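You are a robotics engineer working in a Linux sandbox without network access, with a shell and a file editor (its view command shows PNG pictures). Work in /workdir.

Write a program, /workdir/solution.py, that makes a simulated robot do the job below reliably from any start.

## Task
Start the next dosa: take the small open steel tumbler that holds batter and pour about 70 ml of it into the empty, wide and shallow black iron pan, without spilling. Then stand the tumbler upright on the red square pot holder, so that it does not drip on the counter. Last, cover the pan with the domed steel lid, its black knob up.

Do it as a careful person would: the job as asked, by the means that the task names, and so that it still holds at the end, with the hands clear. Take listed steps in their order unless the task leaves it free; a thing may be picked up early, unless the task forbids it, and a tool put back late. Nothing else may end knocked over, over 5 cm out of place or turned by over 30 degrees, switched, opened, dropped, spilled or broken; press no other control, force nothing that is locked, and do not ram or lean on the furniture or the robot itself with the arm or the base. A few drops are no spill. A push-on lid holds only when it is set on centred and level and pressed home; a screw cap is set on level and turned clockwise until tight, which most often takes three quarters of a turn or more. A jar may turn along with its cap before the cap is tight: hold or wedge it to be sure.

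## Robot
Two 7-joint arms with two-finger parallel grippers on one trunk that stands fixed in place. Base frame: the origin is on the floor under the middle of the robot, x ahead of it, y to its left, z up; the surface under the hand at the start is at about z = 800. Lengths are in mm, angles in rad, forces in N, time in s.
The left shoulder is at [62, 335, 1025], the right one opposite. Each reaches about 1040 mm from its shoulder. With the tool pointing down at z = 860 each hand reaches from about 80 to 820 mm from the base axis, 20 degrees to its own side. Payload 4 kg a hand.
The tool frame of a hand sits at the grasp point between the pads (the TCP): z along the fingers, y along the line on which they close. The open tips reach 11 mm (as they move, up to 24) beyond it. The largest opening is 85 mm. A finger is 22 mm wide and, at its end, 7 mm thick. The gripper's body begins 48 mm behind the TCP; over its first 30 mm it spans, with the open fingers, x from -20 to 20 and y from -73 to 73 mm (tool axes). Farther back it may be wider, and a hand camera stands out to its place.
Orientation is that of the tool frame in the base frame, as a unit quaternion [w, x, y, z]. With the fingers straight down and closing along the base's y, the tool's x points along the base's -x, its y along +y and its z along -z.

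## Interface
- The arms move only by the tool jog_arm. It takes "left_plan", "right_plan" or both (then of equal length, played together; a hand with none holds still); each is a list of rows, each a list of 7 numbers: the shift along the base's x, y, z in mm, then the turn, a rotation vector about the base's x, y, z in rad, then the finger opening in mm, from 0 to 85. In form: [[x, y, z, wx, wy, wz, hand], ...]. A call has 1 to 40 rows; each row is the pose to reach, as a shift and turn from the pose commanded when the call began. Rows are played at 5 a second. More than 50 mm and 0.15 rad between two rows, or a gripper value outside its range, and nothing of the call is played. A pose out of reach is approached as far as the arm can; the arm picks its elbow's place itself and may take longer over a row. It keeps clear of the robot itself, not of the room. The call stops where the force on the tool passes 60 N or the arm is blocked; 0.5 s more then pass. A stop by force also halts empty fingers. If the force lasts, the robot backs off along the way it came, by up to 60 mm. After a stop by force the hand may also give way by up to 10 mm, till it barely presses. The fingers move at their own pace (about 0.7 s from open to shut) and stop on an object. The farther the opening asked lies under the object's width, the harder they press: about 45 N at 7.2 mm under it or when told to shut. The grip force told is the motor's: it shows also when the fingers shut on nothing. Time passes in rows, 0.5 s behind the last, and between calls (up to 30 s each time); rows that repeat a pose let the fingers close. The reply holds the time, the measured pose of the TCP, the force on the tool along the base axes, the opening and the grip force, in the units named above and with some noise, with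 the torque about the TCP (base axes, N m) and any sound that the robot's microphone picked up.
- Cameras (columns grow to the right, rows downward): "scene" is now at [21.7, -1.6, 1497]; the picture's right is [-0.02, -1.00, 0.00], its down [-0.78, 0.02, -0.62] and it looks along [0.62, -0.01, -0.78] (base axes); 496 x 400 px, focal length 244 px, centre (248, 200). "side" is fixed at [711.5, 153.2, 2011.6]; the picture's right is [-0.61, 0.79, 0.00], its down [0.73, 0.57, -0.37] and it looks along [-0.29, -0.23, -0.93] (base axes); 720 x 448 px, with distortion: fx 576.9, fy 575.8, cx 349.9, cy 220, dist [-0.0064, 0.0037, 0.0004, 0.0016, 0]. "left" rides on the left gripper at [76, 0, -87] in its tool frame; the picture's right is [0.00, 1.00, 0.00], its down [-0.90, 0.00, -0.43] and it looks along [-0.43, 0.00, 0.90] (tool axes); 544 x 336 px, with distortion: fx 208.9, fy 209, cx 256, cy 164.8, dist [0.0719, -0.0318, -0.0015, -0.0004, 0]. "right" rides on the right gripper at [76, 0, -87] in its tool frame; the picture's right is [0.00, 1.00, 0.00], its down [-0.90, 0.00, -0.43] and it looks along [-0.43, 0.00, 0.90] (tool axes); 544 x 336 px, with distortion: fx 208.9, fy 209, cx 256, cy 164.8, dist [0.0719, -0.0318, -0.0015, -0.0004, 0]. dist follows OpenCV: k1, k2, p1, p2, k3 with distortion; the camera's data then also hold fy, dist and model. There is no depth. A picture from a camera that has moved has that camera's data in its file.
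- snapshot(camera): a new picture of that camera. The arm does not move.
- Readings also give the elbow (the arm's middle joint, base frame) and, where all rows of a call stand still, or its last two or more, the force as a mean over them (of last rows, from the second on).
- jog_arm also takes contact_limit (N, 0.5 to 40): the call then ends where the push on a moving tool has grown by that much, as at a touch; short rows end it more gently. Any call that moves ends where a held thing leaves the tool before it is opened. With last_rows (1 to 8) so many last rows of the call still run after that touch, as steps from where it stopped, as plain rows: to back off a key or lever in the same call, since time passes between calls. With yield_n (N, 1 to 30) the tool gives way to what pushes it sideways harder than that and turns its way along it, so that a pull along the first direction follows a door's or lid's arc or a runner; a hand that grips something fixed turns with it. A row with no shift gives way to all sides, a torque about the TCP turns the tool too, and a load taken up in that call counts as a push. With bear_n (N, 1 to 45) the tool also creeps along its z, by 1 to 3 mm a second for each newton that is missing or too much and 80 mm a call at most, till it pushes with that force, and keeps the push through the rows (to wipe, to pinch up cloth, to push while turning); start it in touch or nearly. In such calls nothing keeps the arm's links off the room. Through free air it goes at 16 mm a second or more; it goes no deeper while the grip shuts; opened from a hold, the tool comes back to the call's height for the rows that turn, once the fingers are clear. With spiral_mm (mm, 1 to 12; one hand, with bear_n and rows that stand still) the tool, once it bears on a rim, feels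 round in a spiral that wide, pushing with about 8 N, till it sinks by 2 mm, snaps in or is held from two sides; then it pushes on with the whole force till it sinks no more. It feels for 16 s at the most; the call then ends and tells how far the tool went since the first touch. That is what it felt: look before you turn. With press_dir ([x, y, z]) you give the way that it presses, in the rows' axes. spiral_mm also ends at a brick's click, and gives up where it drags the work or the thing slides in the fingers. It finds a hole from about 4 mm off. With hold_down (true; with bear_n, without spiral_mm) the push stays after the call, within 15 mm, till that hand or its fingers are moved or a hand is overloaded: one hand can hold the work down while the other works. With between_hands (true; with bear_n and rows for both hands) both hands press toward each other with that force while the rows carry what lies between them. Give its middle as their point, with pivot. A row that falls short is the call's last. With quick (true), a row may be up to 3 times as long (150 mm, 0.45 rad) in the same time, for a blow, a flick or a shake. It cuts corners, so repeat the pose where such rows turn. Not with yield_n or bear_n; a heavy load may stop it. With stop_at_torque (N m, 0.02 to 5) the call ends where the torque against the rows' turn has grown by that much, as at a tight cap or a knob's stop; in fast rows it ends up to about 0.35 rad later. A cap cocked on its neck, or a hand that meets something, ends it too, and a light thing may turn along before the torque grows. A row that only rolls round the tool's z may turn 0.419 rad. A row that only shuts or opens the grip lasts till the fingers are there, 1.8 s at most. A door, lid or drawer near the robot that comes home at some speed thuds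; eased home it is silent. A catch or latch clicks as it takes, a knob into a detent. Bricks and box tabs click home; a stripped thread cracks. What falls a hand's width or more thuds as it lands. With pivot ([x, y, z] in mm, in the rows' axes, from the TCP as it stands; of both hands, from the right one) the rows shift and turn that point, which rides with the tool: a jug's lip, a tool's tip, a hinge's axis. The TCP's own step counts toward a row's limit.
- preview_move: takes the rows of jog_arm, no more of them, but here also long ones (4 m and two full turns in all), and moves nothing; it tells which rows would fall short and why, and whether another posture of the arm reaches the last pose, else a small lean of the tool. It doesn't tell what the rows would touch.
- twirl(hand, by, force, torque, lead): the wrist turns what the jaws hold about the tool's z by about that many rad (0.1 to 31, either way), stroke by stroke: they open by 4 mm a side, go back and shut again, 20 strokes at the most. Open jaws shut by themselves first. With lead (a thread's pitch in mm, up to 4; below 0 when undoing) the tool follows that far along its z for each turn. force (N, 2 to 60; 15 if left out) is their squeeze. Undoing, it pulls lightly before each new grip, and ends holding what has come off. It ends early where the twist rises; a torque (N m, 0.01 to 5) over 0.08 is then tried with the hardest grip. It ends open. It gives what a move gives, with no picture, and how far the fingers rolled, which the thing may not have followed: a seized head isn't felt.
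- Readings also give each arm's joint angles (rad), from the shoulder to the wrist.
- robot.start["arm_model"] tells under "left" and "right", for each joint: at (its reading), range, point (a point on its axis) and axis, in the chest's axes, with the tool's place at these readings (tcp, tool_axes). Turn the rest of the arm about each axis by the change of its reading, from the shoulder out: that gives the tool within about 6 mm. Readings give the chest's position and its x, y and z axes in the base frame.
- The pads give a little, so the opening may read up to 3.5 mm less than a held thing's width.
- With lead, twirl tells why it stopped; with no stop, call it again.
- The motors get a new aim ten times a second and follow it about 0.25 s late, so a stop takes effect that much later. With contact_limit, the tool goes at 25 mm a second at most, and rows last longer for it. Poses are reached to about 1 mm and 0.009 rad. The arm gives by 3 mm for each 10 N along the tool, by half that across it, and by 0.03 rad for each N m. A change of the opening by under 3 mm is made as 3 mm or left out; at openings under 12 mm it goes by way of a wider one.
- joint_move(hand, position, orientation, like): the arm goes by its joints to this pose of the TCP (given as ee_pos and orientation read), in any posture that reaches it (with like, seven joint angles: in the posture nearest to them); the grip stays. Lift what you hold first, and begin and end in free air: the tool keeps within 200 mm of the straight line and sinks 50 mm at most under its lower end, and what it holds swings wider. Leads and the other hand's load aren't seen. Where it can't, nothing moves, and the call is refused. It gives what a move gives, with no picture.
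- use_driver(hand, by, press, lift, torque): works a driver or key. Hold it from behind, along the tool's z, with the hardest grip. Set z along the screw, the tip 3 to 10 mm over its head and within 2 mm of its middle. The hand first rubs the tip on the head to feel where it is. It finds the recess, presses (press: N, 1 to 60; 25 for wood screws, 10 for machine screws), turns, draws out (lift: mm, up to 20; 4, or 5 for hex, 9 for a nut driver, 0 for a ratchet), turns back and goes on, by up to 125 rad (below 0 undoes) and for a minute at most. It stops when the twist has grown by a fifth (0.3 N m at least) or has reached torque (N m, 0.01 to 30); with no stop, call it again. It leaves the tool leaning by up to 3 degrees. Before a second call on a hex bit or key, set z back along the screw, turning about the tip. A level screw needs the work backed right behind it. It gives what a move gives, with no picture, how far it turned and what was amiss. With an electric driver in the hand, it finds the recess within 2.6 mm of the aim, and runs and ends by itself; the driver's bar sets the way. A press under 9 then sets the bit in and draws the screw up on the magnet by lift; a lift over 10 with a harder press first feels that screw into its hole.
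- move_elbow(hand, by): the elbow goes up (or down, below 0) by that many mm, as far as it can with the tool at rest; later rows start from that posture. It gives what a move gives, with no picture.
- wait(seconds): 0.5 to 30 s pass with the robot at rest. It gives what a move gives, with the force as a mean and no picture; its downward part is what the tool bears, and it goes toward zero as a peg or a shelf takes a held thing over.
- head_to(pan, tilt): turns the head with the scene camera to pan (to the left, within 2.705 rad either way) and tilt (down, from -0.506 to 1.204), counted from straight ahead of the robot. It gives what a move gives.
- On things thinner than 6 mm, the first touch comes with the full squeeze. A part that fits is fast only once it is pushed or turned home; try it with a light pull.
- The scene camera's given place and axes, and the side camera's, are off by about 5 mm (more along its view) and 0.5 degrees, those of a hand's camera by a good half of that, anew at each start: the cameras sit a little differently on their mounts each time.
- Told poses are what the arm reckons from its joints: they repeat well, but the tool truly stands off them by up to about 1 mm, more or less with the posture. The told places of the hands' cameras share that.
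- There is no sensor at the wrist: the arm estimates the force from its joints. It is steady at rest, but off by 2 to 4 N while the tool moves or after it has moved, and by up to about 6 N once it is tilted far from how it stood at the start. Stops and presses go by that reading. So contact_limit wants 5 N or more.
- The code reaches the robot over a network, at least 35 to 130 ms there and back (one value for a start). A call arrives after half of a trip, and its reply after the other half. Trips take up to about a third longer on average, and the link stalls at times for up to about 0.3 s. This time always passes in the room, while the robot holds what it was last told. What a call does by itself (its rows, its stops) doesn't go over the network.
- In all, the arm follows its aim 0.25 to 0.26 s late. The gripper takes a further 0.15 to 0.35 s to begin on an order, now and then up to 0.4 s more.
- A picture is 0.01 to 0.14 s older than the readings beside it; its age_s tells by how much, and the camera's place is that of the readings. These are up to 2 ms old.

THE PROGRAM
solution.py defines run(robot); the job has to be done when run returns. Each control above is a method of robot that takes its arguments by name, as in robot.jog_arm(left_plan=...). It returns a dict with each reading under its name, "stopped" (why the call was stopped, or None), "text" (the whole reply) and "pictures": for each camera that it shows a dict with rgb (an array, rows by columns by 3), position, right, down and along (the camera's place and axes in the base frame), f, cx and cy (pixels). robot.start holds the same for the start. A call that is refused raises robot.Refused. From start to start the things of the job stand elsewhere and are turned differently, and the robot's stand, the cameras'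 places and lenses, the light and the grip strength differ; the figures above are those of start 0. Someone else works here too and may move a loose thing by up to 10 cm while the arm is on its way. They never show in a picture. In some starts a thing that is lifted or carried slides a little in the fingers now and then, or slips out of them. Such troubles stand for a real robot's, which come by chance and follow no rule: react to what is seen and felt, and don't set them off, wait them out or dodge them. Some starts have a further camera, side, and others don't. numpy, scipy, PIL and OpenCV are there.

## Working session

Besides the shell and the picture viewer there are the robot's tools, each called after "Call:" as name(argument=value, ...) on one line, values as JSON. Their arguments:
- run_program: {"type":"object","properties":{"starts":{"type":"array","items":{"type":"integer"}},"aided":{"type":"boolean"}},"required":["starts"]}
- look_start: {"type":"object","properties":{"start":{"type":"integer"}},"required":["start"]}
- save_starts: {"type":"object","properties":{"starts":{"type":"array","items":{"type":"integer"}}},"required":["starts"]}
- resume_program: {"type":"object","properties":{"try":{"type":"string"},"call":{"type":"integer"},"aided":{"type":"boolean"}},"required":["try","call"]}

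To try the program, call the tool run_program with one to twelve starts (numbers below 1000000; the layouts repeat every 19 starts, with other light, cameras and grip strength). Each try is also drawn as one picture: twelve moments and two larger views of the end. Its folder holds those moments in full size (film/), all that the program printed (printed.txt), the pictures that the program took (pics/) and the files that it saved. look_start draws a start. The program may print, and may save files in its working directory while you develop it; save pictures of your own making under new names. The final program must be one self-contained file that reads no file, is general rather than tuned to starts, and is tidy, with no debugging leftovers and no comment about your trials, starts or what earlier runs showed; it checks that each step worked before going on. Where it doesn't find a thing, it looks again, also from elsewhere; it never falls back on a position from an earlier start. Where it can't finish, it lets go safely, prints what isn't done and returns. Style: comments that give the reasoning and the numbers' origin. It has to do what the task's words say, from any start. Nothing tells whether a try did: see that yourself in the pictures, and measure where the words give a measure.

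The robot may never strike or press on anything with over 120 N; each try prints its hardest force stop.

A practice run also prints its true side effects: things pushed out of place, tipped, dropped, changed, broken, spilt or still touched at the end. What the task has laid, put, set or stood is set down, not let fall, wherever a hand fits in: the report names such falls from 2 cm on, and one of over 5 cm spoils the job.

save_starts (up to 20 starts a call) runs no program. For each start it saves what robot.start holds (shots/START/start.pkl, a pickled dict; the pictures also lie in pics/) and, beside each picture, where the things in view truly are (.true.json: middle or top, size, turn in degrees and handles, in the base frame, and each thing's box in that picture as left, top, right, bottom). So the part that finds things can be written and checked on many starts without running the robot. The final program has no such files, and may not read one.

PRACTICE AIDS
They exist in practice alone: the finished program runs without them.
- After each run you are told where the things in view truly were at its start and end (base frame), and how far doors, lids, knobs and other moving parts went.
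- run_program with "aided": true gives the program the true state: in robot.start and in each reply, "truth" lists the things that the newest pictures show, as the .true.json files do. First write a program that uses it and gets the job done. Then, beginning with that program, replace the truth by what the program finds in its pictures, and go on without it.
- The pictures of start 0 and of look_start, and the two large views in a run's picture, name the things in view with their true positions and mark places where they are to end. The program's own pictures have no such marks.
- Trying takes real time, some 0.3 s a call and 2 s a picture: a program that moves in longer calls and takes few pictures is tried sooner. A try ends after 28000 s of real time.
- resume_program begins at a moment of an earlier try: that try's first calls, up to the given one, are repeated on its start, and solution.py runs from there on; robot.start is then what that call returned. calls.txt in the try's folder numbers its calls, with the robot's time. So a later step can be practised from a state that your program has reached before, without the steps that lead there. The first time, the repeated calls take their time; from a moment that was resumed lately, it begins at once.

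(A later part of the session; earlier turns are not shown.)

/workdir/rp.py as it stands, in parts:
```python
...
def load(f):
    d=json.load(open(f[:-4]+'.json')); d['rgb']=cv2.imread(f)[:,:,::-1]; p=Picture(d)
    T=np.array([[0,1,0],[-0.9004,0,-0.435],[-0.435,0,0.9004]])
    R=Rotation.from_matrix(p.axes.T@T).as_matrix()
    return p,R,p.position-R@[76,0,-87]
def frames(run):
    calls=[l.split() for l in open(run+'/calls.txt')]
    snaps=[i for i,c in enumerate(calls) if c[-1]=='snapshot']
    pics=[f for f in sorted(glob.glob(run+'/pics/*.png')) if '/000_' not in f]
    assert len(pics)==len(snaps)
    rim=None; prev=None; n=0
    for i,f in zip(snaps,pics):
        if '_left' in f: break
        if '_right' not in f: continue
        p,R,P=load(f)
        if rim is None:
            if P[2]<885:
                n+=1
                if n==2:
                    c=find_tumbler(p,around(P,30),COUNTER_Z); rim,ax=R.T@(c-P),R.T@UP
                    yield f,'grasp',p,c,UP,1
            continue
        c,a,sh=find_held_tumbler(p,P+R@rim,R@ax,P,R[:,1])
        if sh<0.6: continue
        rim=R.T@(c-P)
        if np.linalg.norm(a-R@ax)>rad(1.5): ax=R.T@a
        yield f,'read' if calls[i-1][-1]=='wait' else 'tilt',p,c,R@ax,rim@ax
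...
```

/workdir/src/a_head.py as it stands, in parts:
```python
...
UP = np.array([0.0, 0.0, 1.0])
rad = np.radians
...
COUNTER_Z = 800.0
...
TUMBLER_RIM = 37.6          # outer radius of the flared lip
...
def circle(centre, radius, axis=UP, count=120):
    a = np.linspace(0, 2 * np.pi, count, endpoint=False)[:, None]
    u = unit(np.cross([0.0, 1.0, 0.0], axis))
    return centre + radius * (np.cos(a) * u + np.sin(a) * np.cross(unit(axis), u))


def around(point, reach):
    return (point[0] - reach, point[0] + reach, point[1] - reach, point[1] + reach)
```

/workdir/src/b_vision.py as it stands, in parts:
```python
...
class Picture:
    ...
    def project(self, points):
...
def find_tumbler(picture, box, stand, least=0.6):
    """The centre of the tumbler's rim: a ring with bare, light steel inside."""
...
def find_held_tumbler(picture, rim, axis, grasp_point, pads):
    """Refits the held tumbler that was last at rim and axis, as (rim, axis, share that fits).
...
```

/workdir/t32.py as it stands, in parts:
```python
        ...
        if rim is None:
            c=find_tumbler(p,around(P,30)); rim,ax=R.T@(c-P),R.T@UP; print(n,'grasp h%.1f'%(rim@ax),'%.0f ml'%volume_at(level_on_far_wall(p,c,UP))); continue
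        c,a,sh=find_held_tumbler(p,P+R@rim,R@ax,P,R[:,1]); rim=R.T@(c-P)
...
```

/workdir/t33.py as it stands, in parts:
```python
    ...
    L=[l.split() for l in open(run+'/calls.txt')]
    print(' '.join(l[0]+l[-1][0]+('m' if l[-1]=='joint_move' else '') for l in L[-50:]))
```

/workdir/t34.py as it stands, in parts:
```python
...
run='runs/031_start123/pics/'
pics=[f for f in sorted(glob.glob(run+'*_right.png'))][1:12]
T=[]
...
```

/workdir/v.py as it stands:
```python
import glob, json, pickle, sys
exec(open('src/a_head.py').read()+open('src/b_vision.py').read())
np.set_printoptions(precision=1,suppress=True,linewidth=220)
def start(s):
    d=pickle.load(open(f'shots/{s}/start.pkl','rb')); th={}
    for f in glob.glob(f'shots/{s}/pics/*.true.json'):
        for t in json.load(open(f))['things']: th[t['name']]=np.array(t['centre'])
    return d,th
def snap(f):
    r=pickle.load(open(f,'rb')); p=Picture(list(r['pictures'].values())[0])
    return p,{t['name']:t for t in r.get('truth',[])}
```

Call:
run_program(starts=[123,129,130,131,132,133,134,135,136,137,138,139])

```text
start 123: the program ran to its end; ended at 220 s after 120 calls; force stops 0; side effects: none; picture: runs/032_start123/film.png
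truly, at the start (base frame, mm): steel tumbler middle [346.0, -61.0, 848.0], turned 20.0 degrees; iron dosa pan middle [829.0, -79.0, 954.0], turned -101.0 degrees; pot holder middle [352.0, 203.0, 806.0], turned 175.0 degrees; steel pan lid middle [356.0, -272.0, 832.0], turned -175.0 degrees; right burner knob middle [638.0, -74.0, 881.0], turned to 0.0 degrees (shut 0.0, open 170.0); middle burner knob middle [638.0, 157.0, 881.0], turned to 0.0 degrees (shut 0.0, open 170.0)
truly, at the end (base frame, mm): steel tumbler middle [355.0, 224.0, 858.0], turned 11.0 degrees; iron dosa pan middle [829.0, -79.0, 954.0], turned -101.0 degrees; pot holder middle [352.0, 203.0, 806.0], turned 175.0 degrees; steel pan lid middle [830.0, -78.0, 993.0], turned -124.0 degrees
truly, parts that move: right burner knob turns from 0 (shut) to 170 (open) degrees: 0 at the start, 0 to 0 on the way, 0 at the end; middle burner knob turns from 0 (shut) to 170 (open) degrees: 0 at the start, 0 to 0 on the way, 0 at the end; left pot cupboard door turns from 0 (shut) to 108 (open) degrees: 0 at the start, 0 to 0 on the way, 0 at the end; left burner knob turns from 0 (shut) to 170 (open) degrees: 0 at the start, 0 to 0 on the way, 0 at the end; right pot cupboard door turns from 0 (shut) to 108 (open) degrees: 0 at the start, 0 to 0 on the way, 0 at the end
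Poured about 70 ml.
Done: the batter is poured, the tumbler stands on the pot holder and the pan is covered.

start 129: the program ran to its end; ended at 277 s after 136 calls; force stops 0; side effects: none; picture: runs/032_start129/film.png
truly, at the start (base frame, mm): steel tumbler middle [350.0, 107.0, 848.0], turned 154.0 degrees; iron dosa pan middle [779.0, -79.0, 954.0], turned -101.0 degrees; pot holder middle [447.0, 381.0, 806.0], turned 85.0 degrees; steel pan lid middle [307.0, -167.0, 832.0], turned 70.0 degrees; dinner plate middle [650.0, 128.0, 922.0], turned -90.0 degrees; ragi dosa middle [651.0, 131.0, 916.0], its own corners [[620.0, 221.0, 917.0], [557.0, 120.0, 911.0], [661.0, 37.0, 914.0], [745.0, 132.0, 916.0]], 100% lying open; right burner knob middle [588.0, -75.0, 881.0], turned to 0.0 degrees (shut 0.0, open 170.0); left burner knob middle [588.0, 383.0, 881.0], turned to 0.0 degrees (shut 0.0, open 170.0)
truly, at the end (base frame, mm): steel tumbler middle [466.0, 396.0, 859.0], turned 113.0 degrees; iron dosa pan middle [779.0, -79.0, 954.0], turned -101.0 degrees; pot holder middle [447.0, 380.0, 806.0], turned 85.0 degrees; steel pan lid middle [779.0, -81.0, 993.0], turned 140.0 degrees; lid middle [690.0, -495.0, 1079.0], turned 180.0 degrees
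truly, parts that move: right burner knob turns from 0 (shut) to 170 (open) degrees: 0 at the start, 0 to 0 on the way, 0 at the end; left burner knob turns from 0 (shut) to 170 (open) degrees: 0 at the start, 0 to 0 on the way, 0 at the end; middle burner knob turns from 0 (shut) to 170 (open) degrees: 0 at the start, 0 to 0 on the way, 0 at the end; left pot cupboard door turns from 0 (shut) to 108 (open) degrees: 0 at the start, 0 to 0 on the way, 0 at the end
Poured about 70 ml.
Trying again, since the lid slipped out of the fingers.
Done: the batter is poured, the tumbler stands on the pot holder and the pan is covered.

start 130: the program ran to its end; ended at 222 s after 122 calls; force stops 0; side effects: none; picture: runs/032_start130/film.png
truly, at the start (base frame, mm): steel tumbler middle [288.0, -7.0, 848.0], turned -43.0 degrees; iron dosa pan middle [779.0, -79.0, 954.0], turned -101.0 degrees; pot holder middle [453.0, 326.0, 806.0], turned -40.0 degrees; steel pan lid middle [299.0, -358.0, 832.0], turned -93.0 degrees; dinner plate middle [650.0, 128.0, 922.0], turned -90.0 degrees; ragi dosa middle [651.0, 131.0, 916.0], its own corners [[620.0, 221.0, 917.0], [557.0, 120.0, 911.0], [661.0, 37.0, 914.0], [745.0, 132.0, 916.0]], 100% lying open; right burner knob middle [588.0, -75.0, 881.0], turned to 0.0 degrees (shut 0.0, open 170.0)
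truly, at the end (base frame, mm): steel tumbler middle [447.0, 320.0, 858.0], turned -93.0 degrees; iron dosa pan middle [779.0, -79.0, 954.0], turned -101.0 degrees; pot holder middle [453.0, 326.0, 806.0], turned -40.0 degrees; steel pan lid middle [780.0, -79.0, 993.0], turned -52.0 degrees; lid middle [690.0, -495.0, 1079.0], turned 180.0 degrees
truly, parts that move: right burner knob turns from 0 (shut) to 170 (open) degrees: 0 at the start, 0 to 0 on the way, 0 at the end; middle burner knob turns from 0 (shut) to 170 (open) degrees: 0 at the start, 0 to 0 on the way, 0 at the end; left pot cupboard door turns from 0 (shut) to 108 (open) degrees: 0 at the start, 0 to 0 on the way, 0 at the end; left burner knob turns from 0 (shut) to 170 (open) degrees: 0 at the start, 0 to 0 on the way, 0 at the end; right pot cupboard door turns from 0 (shut) to 108 (open) degrees: 0 at the start, 0 to 0 on the way, 0 at the end
Poured about 70 ml.
Done: the batter is poured, the tumbler stands on the pot holder and the pan is covered.

start 131: the program ran to its end; ended at 356 s after 173 calls; force stops 0; side effects: none; picture: runs/032_start131/film.png
truly, at the start (base frame, mm): steel tumbler middle [237.0, 169.0, 848.0], turned 51.0 degrees; iron dosa pan middle [779.0, -79.0, 954.0], turned -101.0 degrees; pot holder middle [398.0, 359.0, 806.0], turned -61.0 degrees; steel pan lid middle [399.0, -74.0, 832.0], turned -83.0 degrees; dinner plate middle [650.0, 128.0, 922.0], turned -90.0 degrees; ragi dosa middle [651.0, 131.0, 916.0], its own corners [[620.0, 221.0, 917.0], [557.0, 120.0, 911.0], [661.0, 37.0, 914.0], [745.0, 132.0, 916.0]], 100% lying open; left burner knob middle [588.0, 383.0, 881.0], turned to 0.0 degrees (shut 0.0,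 open 170.0); right burner knob middle [588.0, -75.0, 881.0], turned to 0.0 degrees (shut 0.0, open 170.0)
truly, at the end (base frame, mm): steel tumbler middle [391.0, 357.0, 858.0], turned 13.0 degrees; iron dosa pan middle [779.0, -79.0, 954.0], turned -101.0 degrees; pot holder middle [398.0, 359.0, 806.0], turned -61.0 degrees; steel pan lid middle [779.0, -80.0, 993.0], turned -22.0 degrees; lid middle [690.0, -495.0, 1079.0], turned 180.0 degrees
truly, parts that move: left burner knob turns from 0 (shut) to 170 (open) degrees: 0 at the start, 0 to 0 on the way, 0 at the end; right burner knob turns from 0 (shut) to 170 (open) degrees: 0 at the start, 0 to 0 on the way, 0 at the end; middle burner knob turns from 0 (shut) to 170 (open) degrees: 0 at the start, 0 to 0 on the way, 0 at the end; left pot cupboard door turns from 0 (shut) to 108 (open) degrees: 0 at the start, 0 to 0 on the way, 0 at the end
Trying again, since the tumbler had slid in the fingers and needs a new grip.
Poured about 70 ml.
Trying again, since the lid slipped out of the fingers.
Done: the batter is poured, the tumbler stands on the pot holder and the pan is covered.

start 132: the program ran to its end; ended at 224 s after 120 calls; force stops 0; side effects: none; picture: runs/032_start132/film.png
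truly, at the start (base frame, mm): steel tumbler middle [381.0, 135.0, 848.0], turned 179.0 degrees; iron dosa pan middle [779.0, -29.0, 954.0], turned -101.0 degrees; pot holder middle [294.0, 296.0, 806.0], turned 10.0 degrees; steel pan lid middle [296.0, -257.0, 832.0], turned -8.0 degrees; right burner knob middle [588.0, -25.0, 881.0], turned to 0.0 degrees (shut 0.0, open 170.0); dinner plate middle [650.0, 178.0, 922.0], turned -90.0 degrees; oil spoon middle [565.0, -250.0, 807.0], turned 82.0 degrees; ragi dosa middle [651.0, 181.0, 916.0], its own corners [[620.0, 271.0, 917.0], [558.0, 170.0, 911.0], [661.0, 87.0, 914.0], [745.0, 182.0, 916.0]], 100% lying open; tongs middle [515.0, -325.0, 815.0], turned -87.0 degrees
truly, at the end (base frame, mm): steel tumbler middle [296.0, 290.0, 858.0], turned -180.0 degrees; iron dosa pan middle [779.0, -29.0, 954.0], turned -101.0 degrees; pot holder middle [294.0, 296.0, 806.0], turned 10.0 degrees; steel pan lid middle [777.0, -31.0, 993.0], turned 57.0 degrees
truly, parts that move: right burner knob turns from 0 (shut) to 170 (open) degrees: 0 at the start, 0 to 0 on the way, 0 at the end; middle burner knob turns from 0 (shut) to 170 (open) degrees: 0 at the start, 0 to 0 on the way, 0 at the end; left burner knob turns from 0 (shut) to 170 (open) degrees: 0 at the start, 0 to 0 on the way, 0 at the end; left pot cupboard door turns from 0 (shut) to 108 (open) degrees: 0 at the start, 0 to 0 on the way, 0 at the end; right pot cupboard door turns from 0 (shut) to 108 (open) degrees: 0 at the start, 0 to 0 on the way, 0 at the end
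Poured about 70 ml.
Done: the batter is poured, the tumbler stands on the pot holder and the pan is covered.

start 133: the program ran to its end; ended at 257 s after 133 calls; force stops 0; side effects: none; picture: runs/032_start133/film.png
truly, at the start (base frame, mm): steel tumbler middle [438.0, -3.0, 848.0], turned 107.0 degrees; iron dosa pan middle [779.0, -79.0, 954.0], turned -101.0 degrees; pot holder middle [386.0, 297.0, 806.0], turned 159.0 degrees; steel pan lid middle [327.0, -220.0, 832.0], turned 88.0 degrees; right burner knob middle [588.0, -75.0, 881.0], turned to 0.0 degrees (shut 0.0, open 170.0); dinner plate middle [650.0, 128.0, 922.0], turned -90.0 degrees; ragi dosa middle [651.0, 131.0, 916.0], its own corners [[620.0, 221.0, 917.0], [557.0, 120.0, 911.0], [661.0, 37.0, 914.0], [745.0, 132.0, 916.0]], 100% lying open; left burner knob middle [588.0, 383.0, 881.0], turned to 0.0 degrees (shut 0.0, open 170.0); oil spoon middle [565.0, -300.0, 807.0], turned 82.0 degrees
truly, at the end (base frame, mm): steel tumbler middle [435.0, -6.0, 848.0], turned 107.0 degrees; iron dosa pan middle [779.0, -79.0, 954.0], turned -101.0 degrees; pot holder middle [386.0, 297.0, 806.0], turned 159.0 degrees; steel pan lid middle [327.0, -220.0, 832.0], turned 88.0 degrees
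truly, parts that move: right burner knob turns from 0 (shut) to 170 (open) degrees: 0 at the start, 0 to 0 on the way, 0 at the end; left burner knob turns from 0 (shut) to 170 (open) degrees: 0 at the start, 0 to 0 on the way, 0 at the end; middle burner knob turns from 0 (shut) to 170 (open) degrees: 0 at the start, 0 to 0 on the way, 0 at the end; left pot cupboard door turns from 0 (shut) to 108 (open) degrees: 0 at the start, 0 to 0 on the way, 0 at the end
Trying again, since the tumbler had slid in the fingers and needs a new grip.
Poured about 70 ml.
Trying again, since the tumbler doesn't sit right in the fingers.
Trying again, since the tumbler doesn't sit right in the fingers.
Trying again, since the tumbler doesn't sit right in the fingers.
Trying again, since the tumbler doesn't sit right in the fingers.
Trying again, since the tumbler doesn't sit right in the fingers.
Trying again, since the tumbler doesn't sit right in the fingers.
Trying again, since the tumbler doesn't sit right in the fingers.
Stopped, since the tumbler doesn't sit right in the fingers. Not done: standing the tumbler on the pot holder; covering the pan; the last check.

start 134: the program ran to its end; ended at 251 s after 123 calls; force stops 0; side effects: none; picture: runs/032_start134/film.png
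truly, at the start (base frame, mm): steel tumbler middle [378.0, 98.0, 848.0], turned 4.0 degrees; iron dosa pan middle [779.0, -29.0, 954.0], turned -101.0 degrees; pot holder middle [458.0, 341.0, 806.0], turned -47.0 degrees; steel pan lid middle [322.0, -83.0, 832.0], turned 92.0 degrees; right burner knob middle [588.0, -25.0, 881.0], turned to 0.0 degrees (shut 0.0, open 170.0); dinner plate middle [650.0, 178.0, 922.0], turned -90.0 degrees; ragi dosa middle [651.0, 181.0, 916.0], its own corners [[620.0, 271.0, 917.0], [558.0, 170.0, 911.0], [661.0, 87.0, 914.0], [745.0, 182.0, 916.0]], 100% lying open; tongs middle [515.0, -325.0, 815.0], turned -87.0 degrees; oil spoon middle [565.0, -250.0, 807.0], turned 82.0 degrees
truly, at the end (base frame, mm): steel tumbler middle [456.0, 334.0, 859.0], turned -26.0 degrees; iron dosa pan middle [779.0, -29.0, 954.0], turned -101.0 degrees; pot holder middle [458.0, 341.0, 806.0], turned -47.0 degrees; steel pan lid middle [779.0, -29.0, 993.0], turned 162.0 degrees; lid middle [690.0, -445.0, 1079.0], turned 180.0 degrees
truly, parts that move: right burner knob turns from 0 (shut) to 170 (open) degrees: 0 at the start, 0 to 0 on the way, 0 at the end; middle burner knob turns from 0 (shut) to 170 (open) degrees: 0 at the start, 0 to 0 on the way, 0 at the end; left burner knob turns from 0 (shut) to 170 (open) degrees: 0 at the start, 0 to 0 on the way, 0 at the end; left pot cupboard door turns from 0 (shut) to 108 (open) degrees: 0 at the start, 0 to 0 on the way, 0 at the end
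Trying again, since it found no way there; nothing moved.
Poured about 70 ml.
Done: the batter is poured, the tumbler stands on the pot holder and the pan is covered.

start 135: the program ran to its end; ended at 217 s after 120 calls; force stops 0; side effects: none; picture: runs/032_start135/film.png
truly, at the start (base frame, mm): steel tumbler middle [323.0, -60.0, 848.0], turned -1.0 degrees; iron dosa pan middle [779.0, -129.0, 954.0], turned -101.0 degrees; pot holder middle [351.0, 310.0, 806.0], turned 30.0 degrees; steel pan lid middle [291.0, -309.0, 832.0], turned -90.0 degrees; dinner plate middle [650.0, 78.0, 922.0], turned -90.0 degrees; ragi dosa middle [651.0, 81.0, 916.0], its own corners [[620.0, 171.0, 917.0], [557.0, 70.0, 911.0], [661.0, -13.0, 914.0], [745.0, 82.0, 916.0]], 100% lying open; right burner knob middle [588.0, -125.0, 881.0], turned to 0.0 degrees (shut 0.0, open 170.0)
truly, at the end (base frame, mm): steel tumbler middle [365.0, 292.0, 858.0], turned -27.0 degrees; iron dosa pan middle [779.0, -129.0, 954.0], turned -101.0 degrees; pot holder middle [351.0, 310.0, 806.0], turned 30.0 degrees; steel pan lid middle [780.0, -132.0, 993.0], turned -43.0 degrees; lid middle [690.0, -545.0, 1079.0], turned 180.0 degrees; paprika jar middle [690.0, -545.0, 1045.0], turned 180.0 degrees
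truly, parts that move: right burner knob turns from 0 (shut) to 170 (open) degrees: 0 at the start, 0 to 0 on the way, 0 at the end; middle burner knob turns from 0 (shut) to 170 (open) degrees: 0 at the start, 0 to 0 on the way, 0 at the end; left pot cupboard door turns from 0 (shut) to 108 (open) degrees: 0 at the start, 0 to 0 on the way, 0 at the end; left burner knob turns from 0 (shut) to 170 (open) degrees: 0 at the start, 0 to 0 on the way, 0 at the end; right pot cupboard door turns from 0 (shut) to 108 (open) degrees: 0 at the start, 0 to 0 on the way, 0 at the end
Poured about 70 ml.
Done: the batter is poured, the tumbler stands on the pot holder and the pan is covered.

start 136: the program ran to its end; ended at 533 s after 265 calls; force stops 0; side effects: none; picture: runs/032_start136/film.png
truly, at the start (base frame, mm): steel tumbler middle [486.0, 77.0, 848.0], turned 151.0 degrees; iron dosa pan middle [829.0, -79.0, 954.0], turned -101.0 degrees; pot holder middle [455.0, 282.0, 806.0], turned -40.0 degrees; steel pan lid middle [400.0, -253.0, 832.0], turned 1.0 degrees; right burner knob middle [638.0, -75.0, 881.0], turned to 0.0 degrees (shut 0.0, open 170.0); middle burner knob middle [638.0, 157.0, 881.0], turned to 0.0 degrees (shut 0.0, open 170.0)
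truly, at the end (base frame, mm): steel tumbler middle [441.0, 276.0, 858.0], turned 135.0 degrees; iron dosa pan middle [829.0, -79.0, 954.0], turned -101.0 degrees; pot holder middle [455.0, 281.0, 806.0], turned -40.0 degrees; steel pan lid middle [831.0, -80.0, 993.0], turned 50.0 degrees
truly, parts that move: right burner knob turns from 0 (shut) to 170 (open) degrees: 0 at the start, 0 to 0 on the way, 0 at the end; middle burner knob turns from 0 (shut) to 170 (open) degrees: 0 at the start, 0 to 0 on the way, 0 at the end; left burner knob turns from 0 (shut) to 170 (open) degrees: 0 at the start, 0 to 0 on the way, 0 at the end; right pot cupboard door turns from 0 (shut) to 108 (open) degrees: 0 at the start, 0 to 0 on the way, 0 at the end
Trying again, since the tumbler had slid in the fingers and needs a new grip.
Trying again, since the tumbler had slid in the fingers and needs a new grip.
Poured about 70 ml.
Trying again, since the lid slipped out of the fingers.
Trying again, since the lid slipped out of the fingers.
Trying again, since the lid slipped out of the fingers.
Gripping the lid anew, since it slid in the fingers.
Done: the batter is poured, the tumbler stands on the pot holder and the pan is covered.

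start 137: the program ran to its end; ended at 223 s after 120 calls; force stops 0; side effects: none; picture: runs/032_start137/film.png
truly, at the start (base frame, mm): steel tumbler middle [416.0, -30.0, 848.0], turned -70.0 degrees; iron dosa pan middle [779.0, -79.0, 954.0], turned -101.0 degrees; pot holder middle [399.0, 425.0, 806.0], turned -121.0 degrees; steel pan lid middle [349.0, -290.0, 832.0], turned 179.0 degrees; right burner knob middle [588.0, -74.0, 881.0], turned to 0.0 degrees (shut 0.0, open 170.0); dinner plate middle [649.0, 128.0, 922.0], turned -90.0 degrees; ragi dosa middle [651.0, 131.0, 916.0], its own corners [[620.0, 221.0, 917.0], [557.0, 120.0, 911.0], [661.0, 37.0, 914.0], [745.0, 132.0, 916.0]], 100% lying open; tongs middle [515.0, -375.0, 815.0], turned -87.0 degrees; oil spoon middle [565.0, -300.0, 807.0], turned 82.0 degrees; paprika jar middle [690.0, -495.0, 1045.0], turned 180.0 degrees; lid middle [722.0, -363.0, 940.0], turned -72.0 degrees; wooden spatula middle [687.0, -294.0, 869.0], turned -178.0 degrees; lid middle [685.0, -495.0, 957.0], turned 180.0 degrees
truly, at the end (base frame, mm): steel tumbler middle [389.0, 429.0, 858.0], turned -87.0 degrees; iron dosa pan middle [779.0, -79.0, 954.0], turned -101.0 degrees; pot holder middle [399.0, 424.0, 806.0], turned -121.0 degrees; steel pan lid middle [781.0, -81.0, 993.0], turned -135.0 degrees; lid middle [690.0, -495.0, 1079.0], turned 180.0 degrees
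truly, parts that move: right burner knob turns from 0 (shut) to 170 (open) degrees: 0 at the start, 0 to 0 on the way, 0 at the end; middle burner knob turns from 0 (shut) to 170 (open) degrees: 0 at the start, 0 to 0 on the way, 0 at the end; left pot cupboard door turns from 0 (shut) to 108 (open) degrees: 0 at the start, 0 to 0 on the way, 0 at the end; left burner knob turns from 0 (shut) to 170 (open) degrees: 0 at the start, 0 to 0 on the way, 0 at the end; right pot cupboard door turns from 0 (shut) to 108 (open) degrees: 0 at the start, 0 to 0 on the way, 0 at the end
Poured about 71 ml.
Done: the batter is poured, the tumbler stands on the pot holder and the pan is covered.

start 138: the program ran to its end; ended at 231 s after 120 calls; force stops 0; side effects: none; picture: runs/032_start138/film.png
truly, at the start (base frame, mm): steel tumbler middle [454.0, 161.0, 848.0], turned 112.0 degrees; iron dosa pan middle [829.0, -29.0, 954.0], turned -101.0 degrees; pot holder middle [396.0, 472.0, 806.0], turned -82.0 degrees; steel pan lid middle [344.0, -69.0, 832.0], turned 175.0 degrees; right burner knob middle [638.0, -25.0, 881.0], turned to 0.0 degrees (shut 0.0, open 170.0); middle burner knob middle [638.0, 207.0, 881.0], turned to 0.0 degrees (shut 0.0, open 170.0)
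truly, at the end (base frame, mm): steel tumbler middle [385.0, 455.0, 859.0], turned 104.0 degrees; iron dosa pan middle [829.0, -29.0, 954.0], turned -101.0 degrees; pot holder middle [396.0, 471.0, 806.0], turned -82.0 degrees; steel pan lid middle [832.0, -29.0, 993.0], turned -113.0 degrees
truly, parts that move: right burner knob turns from 0 (shut) to 170 (open) degrees: 0 at the start, 0 to 0 on the way, 0 at the end; middle burner knob turns from 0 (shut) to 170 (open) degrees: 0 at the start, 0 to 0 on the way, 0 at the end; left burner knob turns from 0 (shut) to 170 (open) degrees: 0 at the start, 0 to 0 on the way, 0 at the end; left pot cupboard door turns from 0 (shut) to 108 (open) degrees: 0 at the start, 0 to 0 on the way, 0 at the end
Poured about 70 ml.
Done: the batter is poured, the tumbler stands on the pot holder and the pan is covered.

start 139: the program ran to its end; ended at 227 s after 120 calls; force stops 0; side effects: none; picture: runs/032_start139/film.png
truly, at the start (base frame, mm): steel tumbler middle [354.0, -15.0, 848.0], turned -4.0 degrees; iron dosa pan middle [829.0, -79.0, 954.0], turned -101.0 degrees; pot holder middle [329.0, 291.0, 806.0], turned 2.0 degrees; steel pan lid middle [348.0, -304.0, 832.0], turned -8.0 degrees; middle burner knob middle [638.0, 157.0, 881.0], turned to 0.0 degrees (shut 0.0, open 170.0); right burner knob middle [638.0, -75.0, 881.0], turned to 0.0 degrees (shut 0.0, open 170.0); tongs middle [565.0, -375.0, 815.0], turned -87.0 degrees; dinner plate middle [700.0, 128.0, 922.0], turned -90.0 degrees; ragi dosa middle [701.0, 130.0, 916.0], its own corners [[670.0, 221.0, 917.0], [607.0, 120.0, 911.0], [711.0, 37.0, 914.0], [795.0, 132.0, 916.0]], 100% lying open; oil spoon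 middle [615.0, -300.0, 807.0], turned 82.0 degrees
truly, at the end (base frame, mm): steel tumbler middle [317.0, 265.0, 858.0], turned -13.0 degrees; iron dosa pan middle [829.0, -79.0, 954.0], turned -101.0 degrees; pot holder middle [329.0, 291.0, 806.0], turned 2.0 degrees; steel pan lid middle [830.0, -80.0, 993.0], turned 30.0 degrees
truly, parts that move: middle burner knob turns from 0 (shut) to 170 (open) degrees: 0 at the start, 0 to 0 on the way, 0 at the end; right burner knob turns from 0 (shut) to 170 (open) degrees: 0 at the start, 0 to 0 on the way, 0 at the end; left pot cupboard door turns from 0 (shut) to 108 (open) degrees: 0 at the start, 0 to 0 on the way, 0 at the end; left burner knob turns from 0 (shut) to 170 (open) degrees: 0 at the start, 0 to 0 on the way, 0 at the end; right pot cupboard door turns from 0 (shut) to 108 (open) degrees: 0 at the start, 0 to 0 on the way, 0 at the end
Poured about 70 ml.
Done: the batter is poured, the tumbler stands on the pot holder and the pan is covered.
```

```bash
cd /workdir; awk '{printf "%s | ", $0} END {print ""}' runs/032_start133/calls.txt | sed 's/jog_arm/j/g; s/snapshot/S/g; s/joint_move/JM/g; s/ s / /g' | cut -c 1200-; cat > t41.py <<'EOF'
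from rp import *
run='runs/032_start133/pics/'
pics=[f for f in sorted(glob.glob(run+'*_right.png'))][1:]
rim=None; prev=None; T=[]
for f in pics:
    p,R,P=load(f)
    same=prev is not None and np.linalg.norm(P-prev)<3 and P[2]<890; prev=P
    if same:
        c=find_tumbler(p,around(P,30),COUNTER_Z)
        if c is not None: rim,ax=R.T@(c-P),R.T@UP; print(f[-13:],'grasp h%.1f'%(rim@ax)); continue
    if rim is None: continue
    c,a,sh=find_held_tumbler(p,P+R@rim,R@ax,P,R[:,1])
    r2,a2=R.T@(c-P),R.T@a
    print(f[-13:],P.round(),'share %.2f piv %.1f'%(sh,np.degrees(np.arctan2(-a2[2],a2[0]))-25),'h %.1f'%(r2@a2),r2)
    im=cv2.resize(cv2.imread(f),None,fx=1.4,fy=1.4)
    for q in p.project(circle(c,TUMBLER_RIM,a,40)): cv2.circle(im,tuple((1.4*q).astype(int)),1,(0,0,255),-1)
    cv2.putText(im,f[-13:]+' %.2f'%sh,(4,16),0,.5,(0,255,255),1); T.append(im)
    if sh>=0.6:
        rim=r2
        if np.linalg.norm(a-R@ax)>rad(1.5): ax=a2
T=[T[i] for i in (-11,-10,-9,-8)]
cv2.imwrite('viz/f133.png',np.vstack([np.hstack(T[i:i+2]) for i in (0,2)]))
EOF
python3 t41.py
```

```text
 95 190.5 S | 96 191.8 j | 97 191.9 S | 98 193.2 j | 99 193.2 S | 100 194.5 j | 101 200.3 j | 102 203.9 wait | 103 204.0 S | 104 205.2 j | 105 209.1 j | 106 209.2 S | 107 210.3 j | 108 210.4 S | 109 211.7 j | 110 211.8 S | 111 213.1 j | 112 213.2 S | 113 214.4 j | 114 214.5 S | 115 215.8 j | 116 215.9 S | 117 217.1 j | 118 217.2 S | 119 218.5 j | 120 218.6 S | 121 219.9 j | 122 220.0 S | 123 221.3 j | 124 223.9 j | 125 226.5 j | 126 234.5 j | 127 236.1 j | 128 238.1 j | 129 239.3 j | 130 241.9 j | 131 243.7 j | 132 251.0 JM | 133 256.6 JM | 
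022_right.png grasp h23.5
024_right.png [ 436.   -4. 1077.] share 0.92 piv -11.0 h 16.9 [16.9 -0.6 -2.2]
027_right.png [ 508. -204. 1114.] share 0.86 piv -11.6 h 20.7 [20.7 -0.7 -2.4]
029_right.png [ 494. -181. 1113.] share 0.88 piv -11.9 h 20.8 [20.8 -0.7 -2.5]
034_right.png [ 777. -122. 1058.] share 1.00 piv -11.7 h 23.1 [23.1 -0.6 -2.5]
041_right.png [438.  -3. 917.] share 0.94 piv -12.3 h 27.5 [27.6 -0.5 -2.4]
045_right.png [437.  -6. 869.] share 0.97 piv -12.0 h 27.3 [27.5 -0.6 -2.3]
063_right.png [ 419. -123. 1001.] share 0.57 piv -36.9 h 55.8 [53.7 -0.9 15.8]
065_right.png [425. -68. 930.] share 0.55 piv -32.1 h 63.5 [62.4 -1.2 12.2]
067_right.png [427. -66. 899.] share 0.49 piv -16.3 h 57.2 [57.6 -0.9 -2.1]
070_right.png [436.  -6. 871.] share 0.97 piv -0.5 h 24.4 [23.3  0.2 -7.9]
072_right.png grasp h23.2
074_right.png [ 435.   -7. 1077.] share 0.86 piv -3.1 h 27.9 [27.5 -0.6 -6.3]
077_right.png [ 498. -182. 1103.] share 0.87 piv -4.7 h 31.1 [31.  -0.6 -5.7]
082_right.png [ 767. -124. 1047.] share 1.00 piv -4.6 h 31.1 [31.  -0.6 -5.8]
086_right.png [ 764. -133. 1042.] share 0.89 piv -1.3 h 33.8 [34.   0.1 -6.7]
090_right.png [ 762. -128. 1037.] share 0.83 piv -1.3 h 33.8 [34.   0.2 -6.7]
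092_right.png [ 762. -126. 1039.] share 0.86 piv -1.2 h 33.6 [33.9  0.2 -6.6]
094_right.png [ 764. -127. 1039.] share 0.90 piv -1.1 h 33.6 [33.8  0.2 -6.5]
096_right.png [ 763. -126. 1038.] share 0.87 piv -1.1 h 33.5 [33.7  0.2 -6.5]
098_right.png [ 763. -126. 1039.] share 0.87 piv -1.1 h 33.5 [33.8  0.2 -6.5]
100_right.png [ 763. -126. 1039.] share 0.92 piv -1.2 h 33.6 [33.8  0.2 -6.6]
105_right.png [ 764. -122. 1042.] share 0.78 piv -1.7 h 33.9 [34.1  0.1 -6.7]
109_right.png [ 762. -130. 1033.] share 0.91 piv -1.0 h 33.4 [33.7  0.3 -6.4]
112_right.png [ 763. -125. 1040.] share 0.80 piv -1.1 h 33.5 [33.8  0.3 -6.4]
114_right.png [ 763. -124. 1041.] share 0.82 piv -1.0 h 33.3 [33.7  0.3 -6.3]
116_right.png [ 762. -124. 1042.] share 0.88 piv -1.0 h 33.3 [33.7  0.3 -6.3]
118_right.png [ 763. -124. 1041.] share 0.82 piv -1.0 h 33.3 [33.7  0.3 -6.3]
121_right.png [ 763. -124. 1043.] share 0.84 piv -1.0 h 33.3 [33.7  0.3 -6.3]
123_right.png [ 763. -124. 1041.] share 0.88 piv -0.9 h 33.3 [33.6  0.2 -6.3]
128_right.png [ 764. -123. 1042.] share 0.80 piv -1.6 h 33.9 [34.1  0.1 -6.6]
131_right.png [ 487. -186. 1097.] share 0.89 piv -3.8 h 39.7 [40.3 -0.5 -5.9]
133_right.png [ 487. -186. 1097.] share 0.89 piv -3.8 h 39.7 [40.3 -0.5 -6. ]
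135_right.png [ 487. -186. 1097.] share 0.89 piv -3.8 h 39.7 [40.3 -0.5 -5.9]
137_right.png [ 487. -186. 1097.] share 0.90 piv -3.8 h 39.7 [40.3 -0.5 -5.9]
139_right.png [ 487. -186. 1097.] share 0.89 piv -3.8 h 39.7 [40.3 -0.5 -5.9]
142_right.png [ 487. -186. 1097.] share 0.90 piv -3.8 h 39.7 [40.3 -0.5 -5.9]
144_right.png [ 487. -186. 1097.] share 0.90 piv -3.8 h 39.7 [40.3 -0.5 -5.9]
146_right.png [ 487. -186. 1098.] share 0.90 piv -3.8 h 39.7 [40.3 -0.5 -5.9]
148_right.png [ 487. -186. 1097.] share 0.89 piv -3.8 h 39.7 [40.3 -0.5 -5.9]
```

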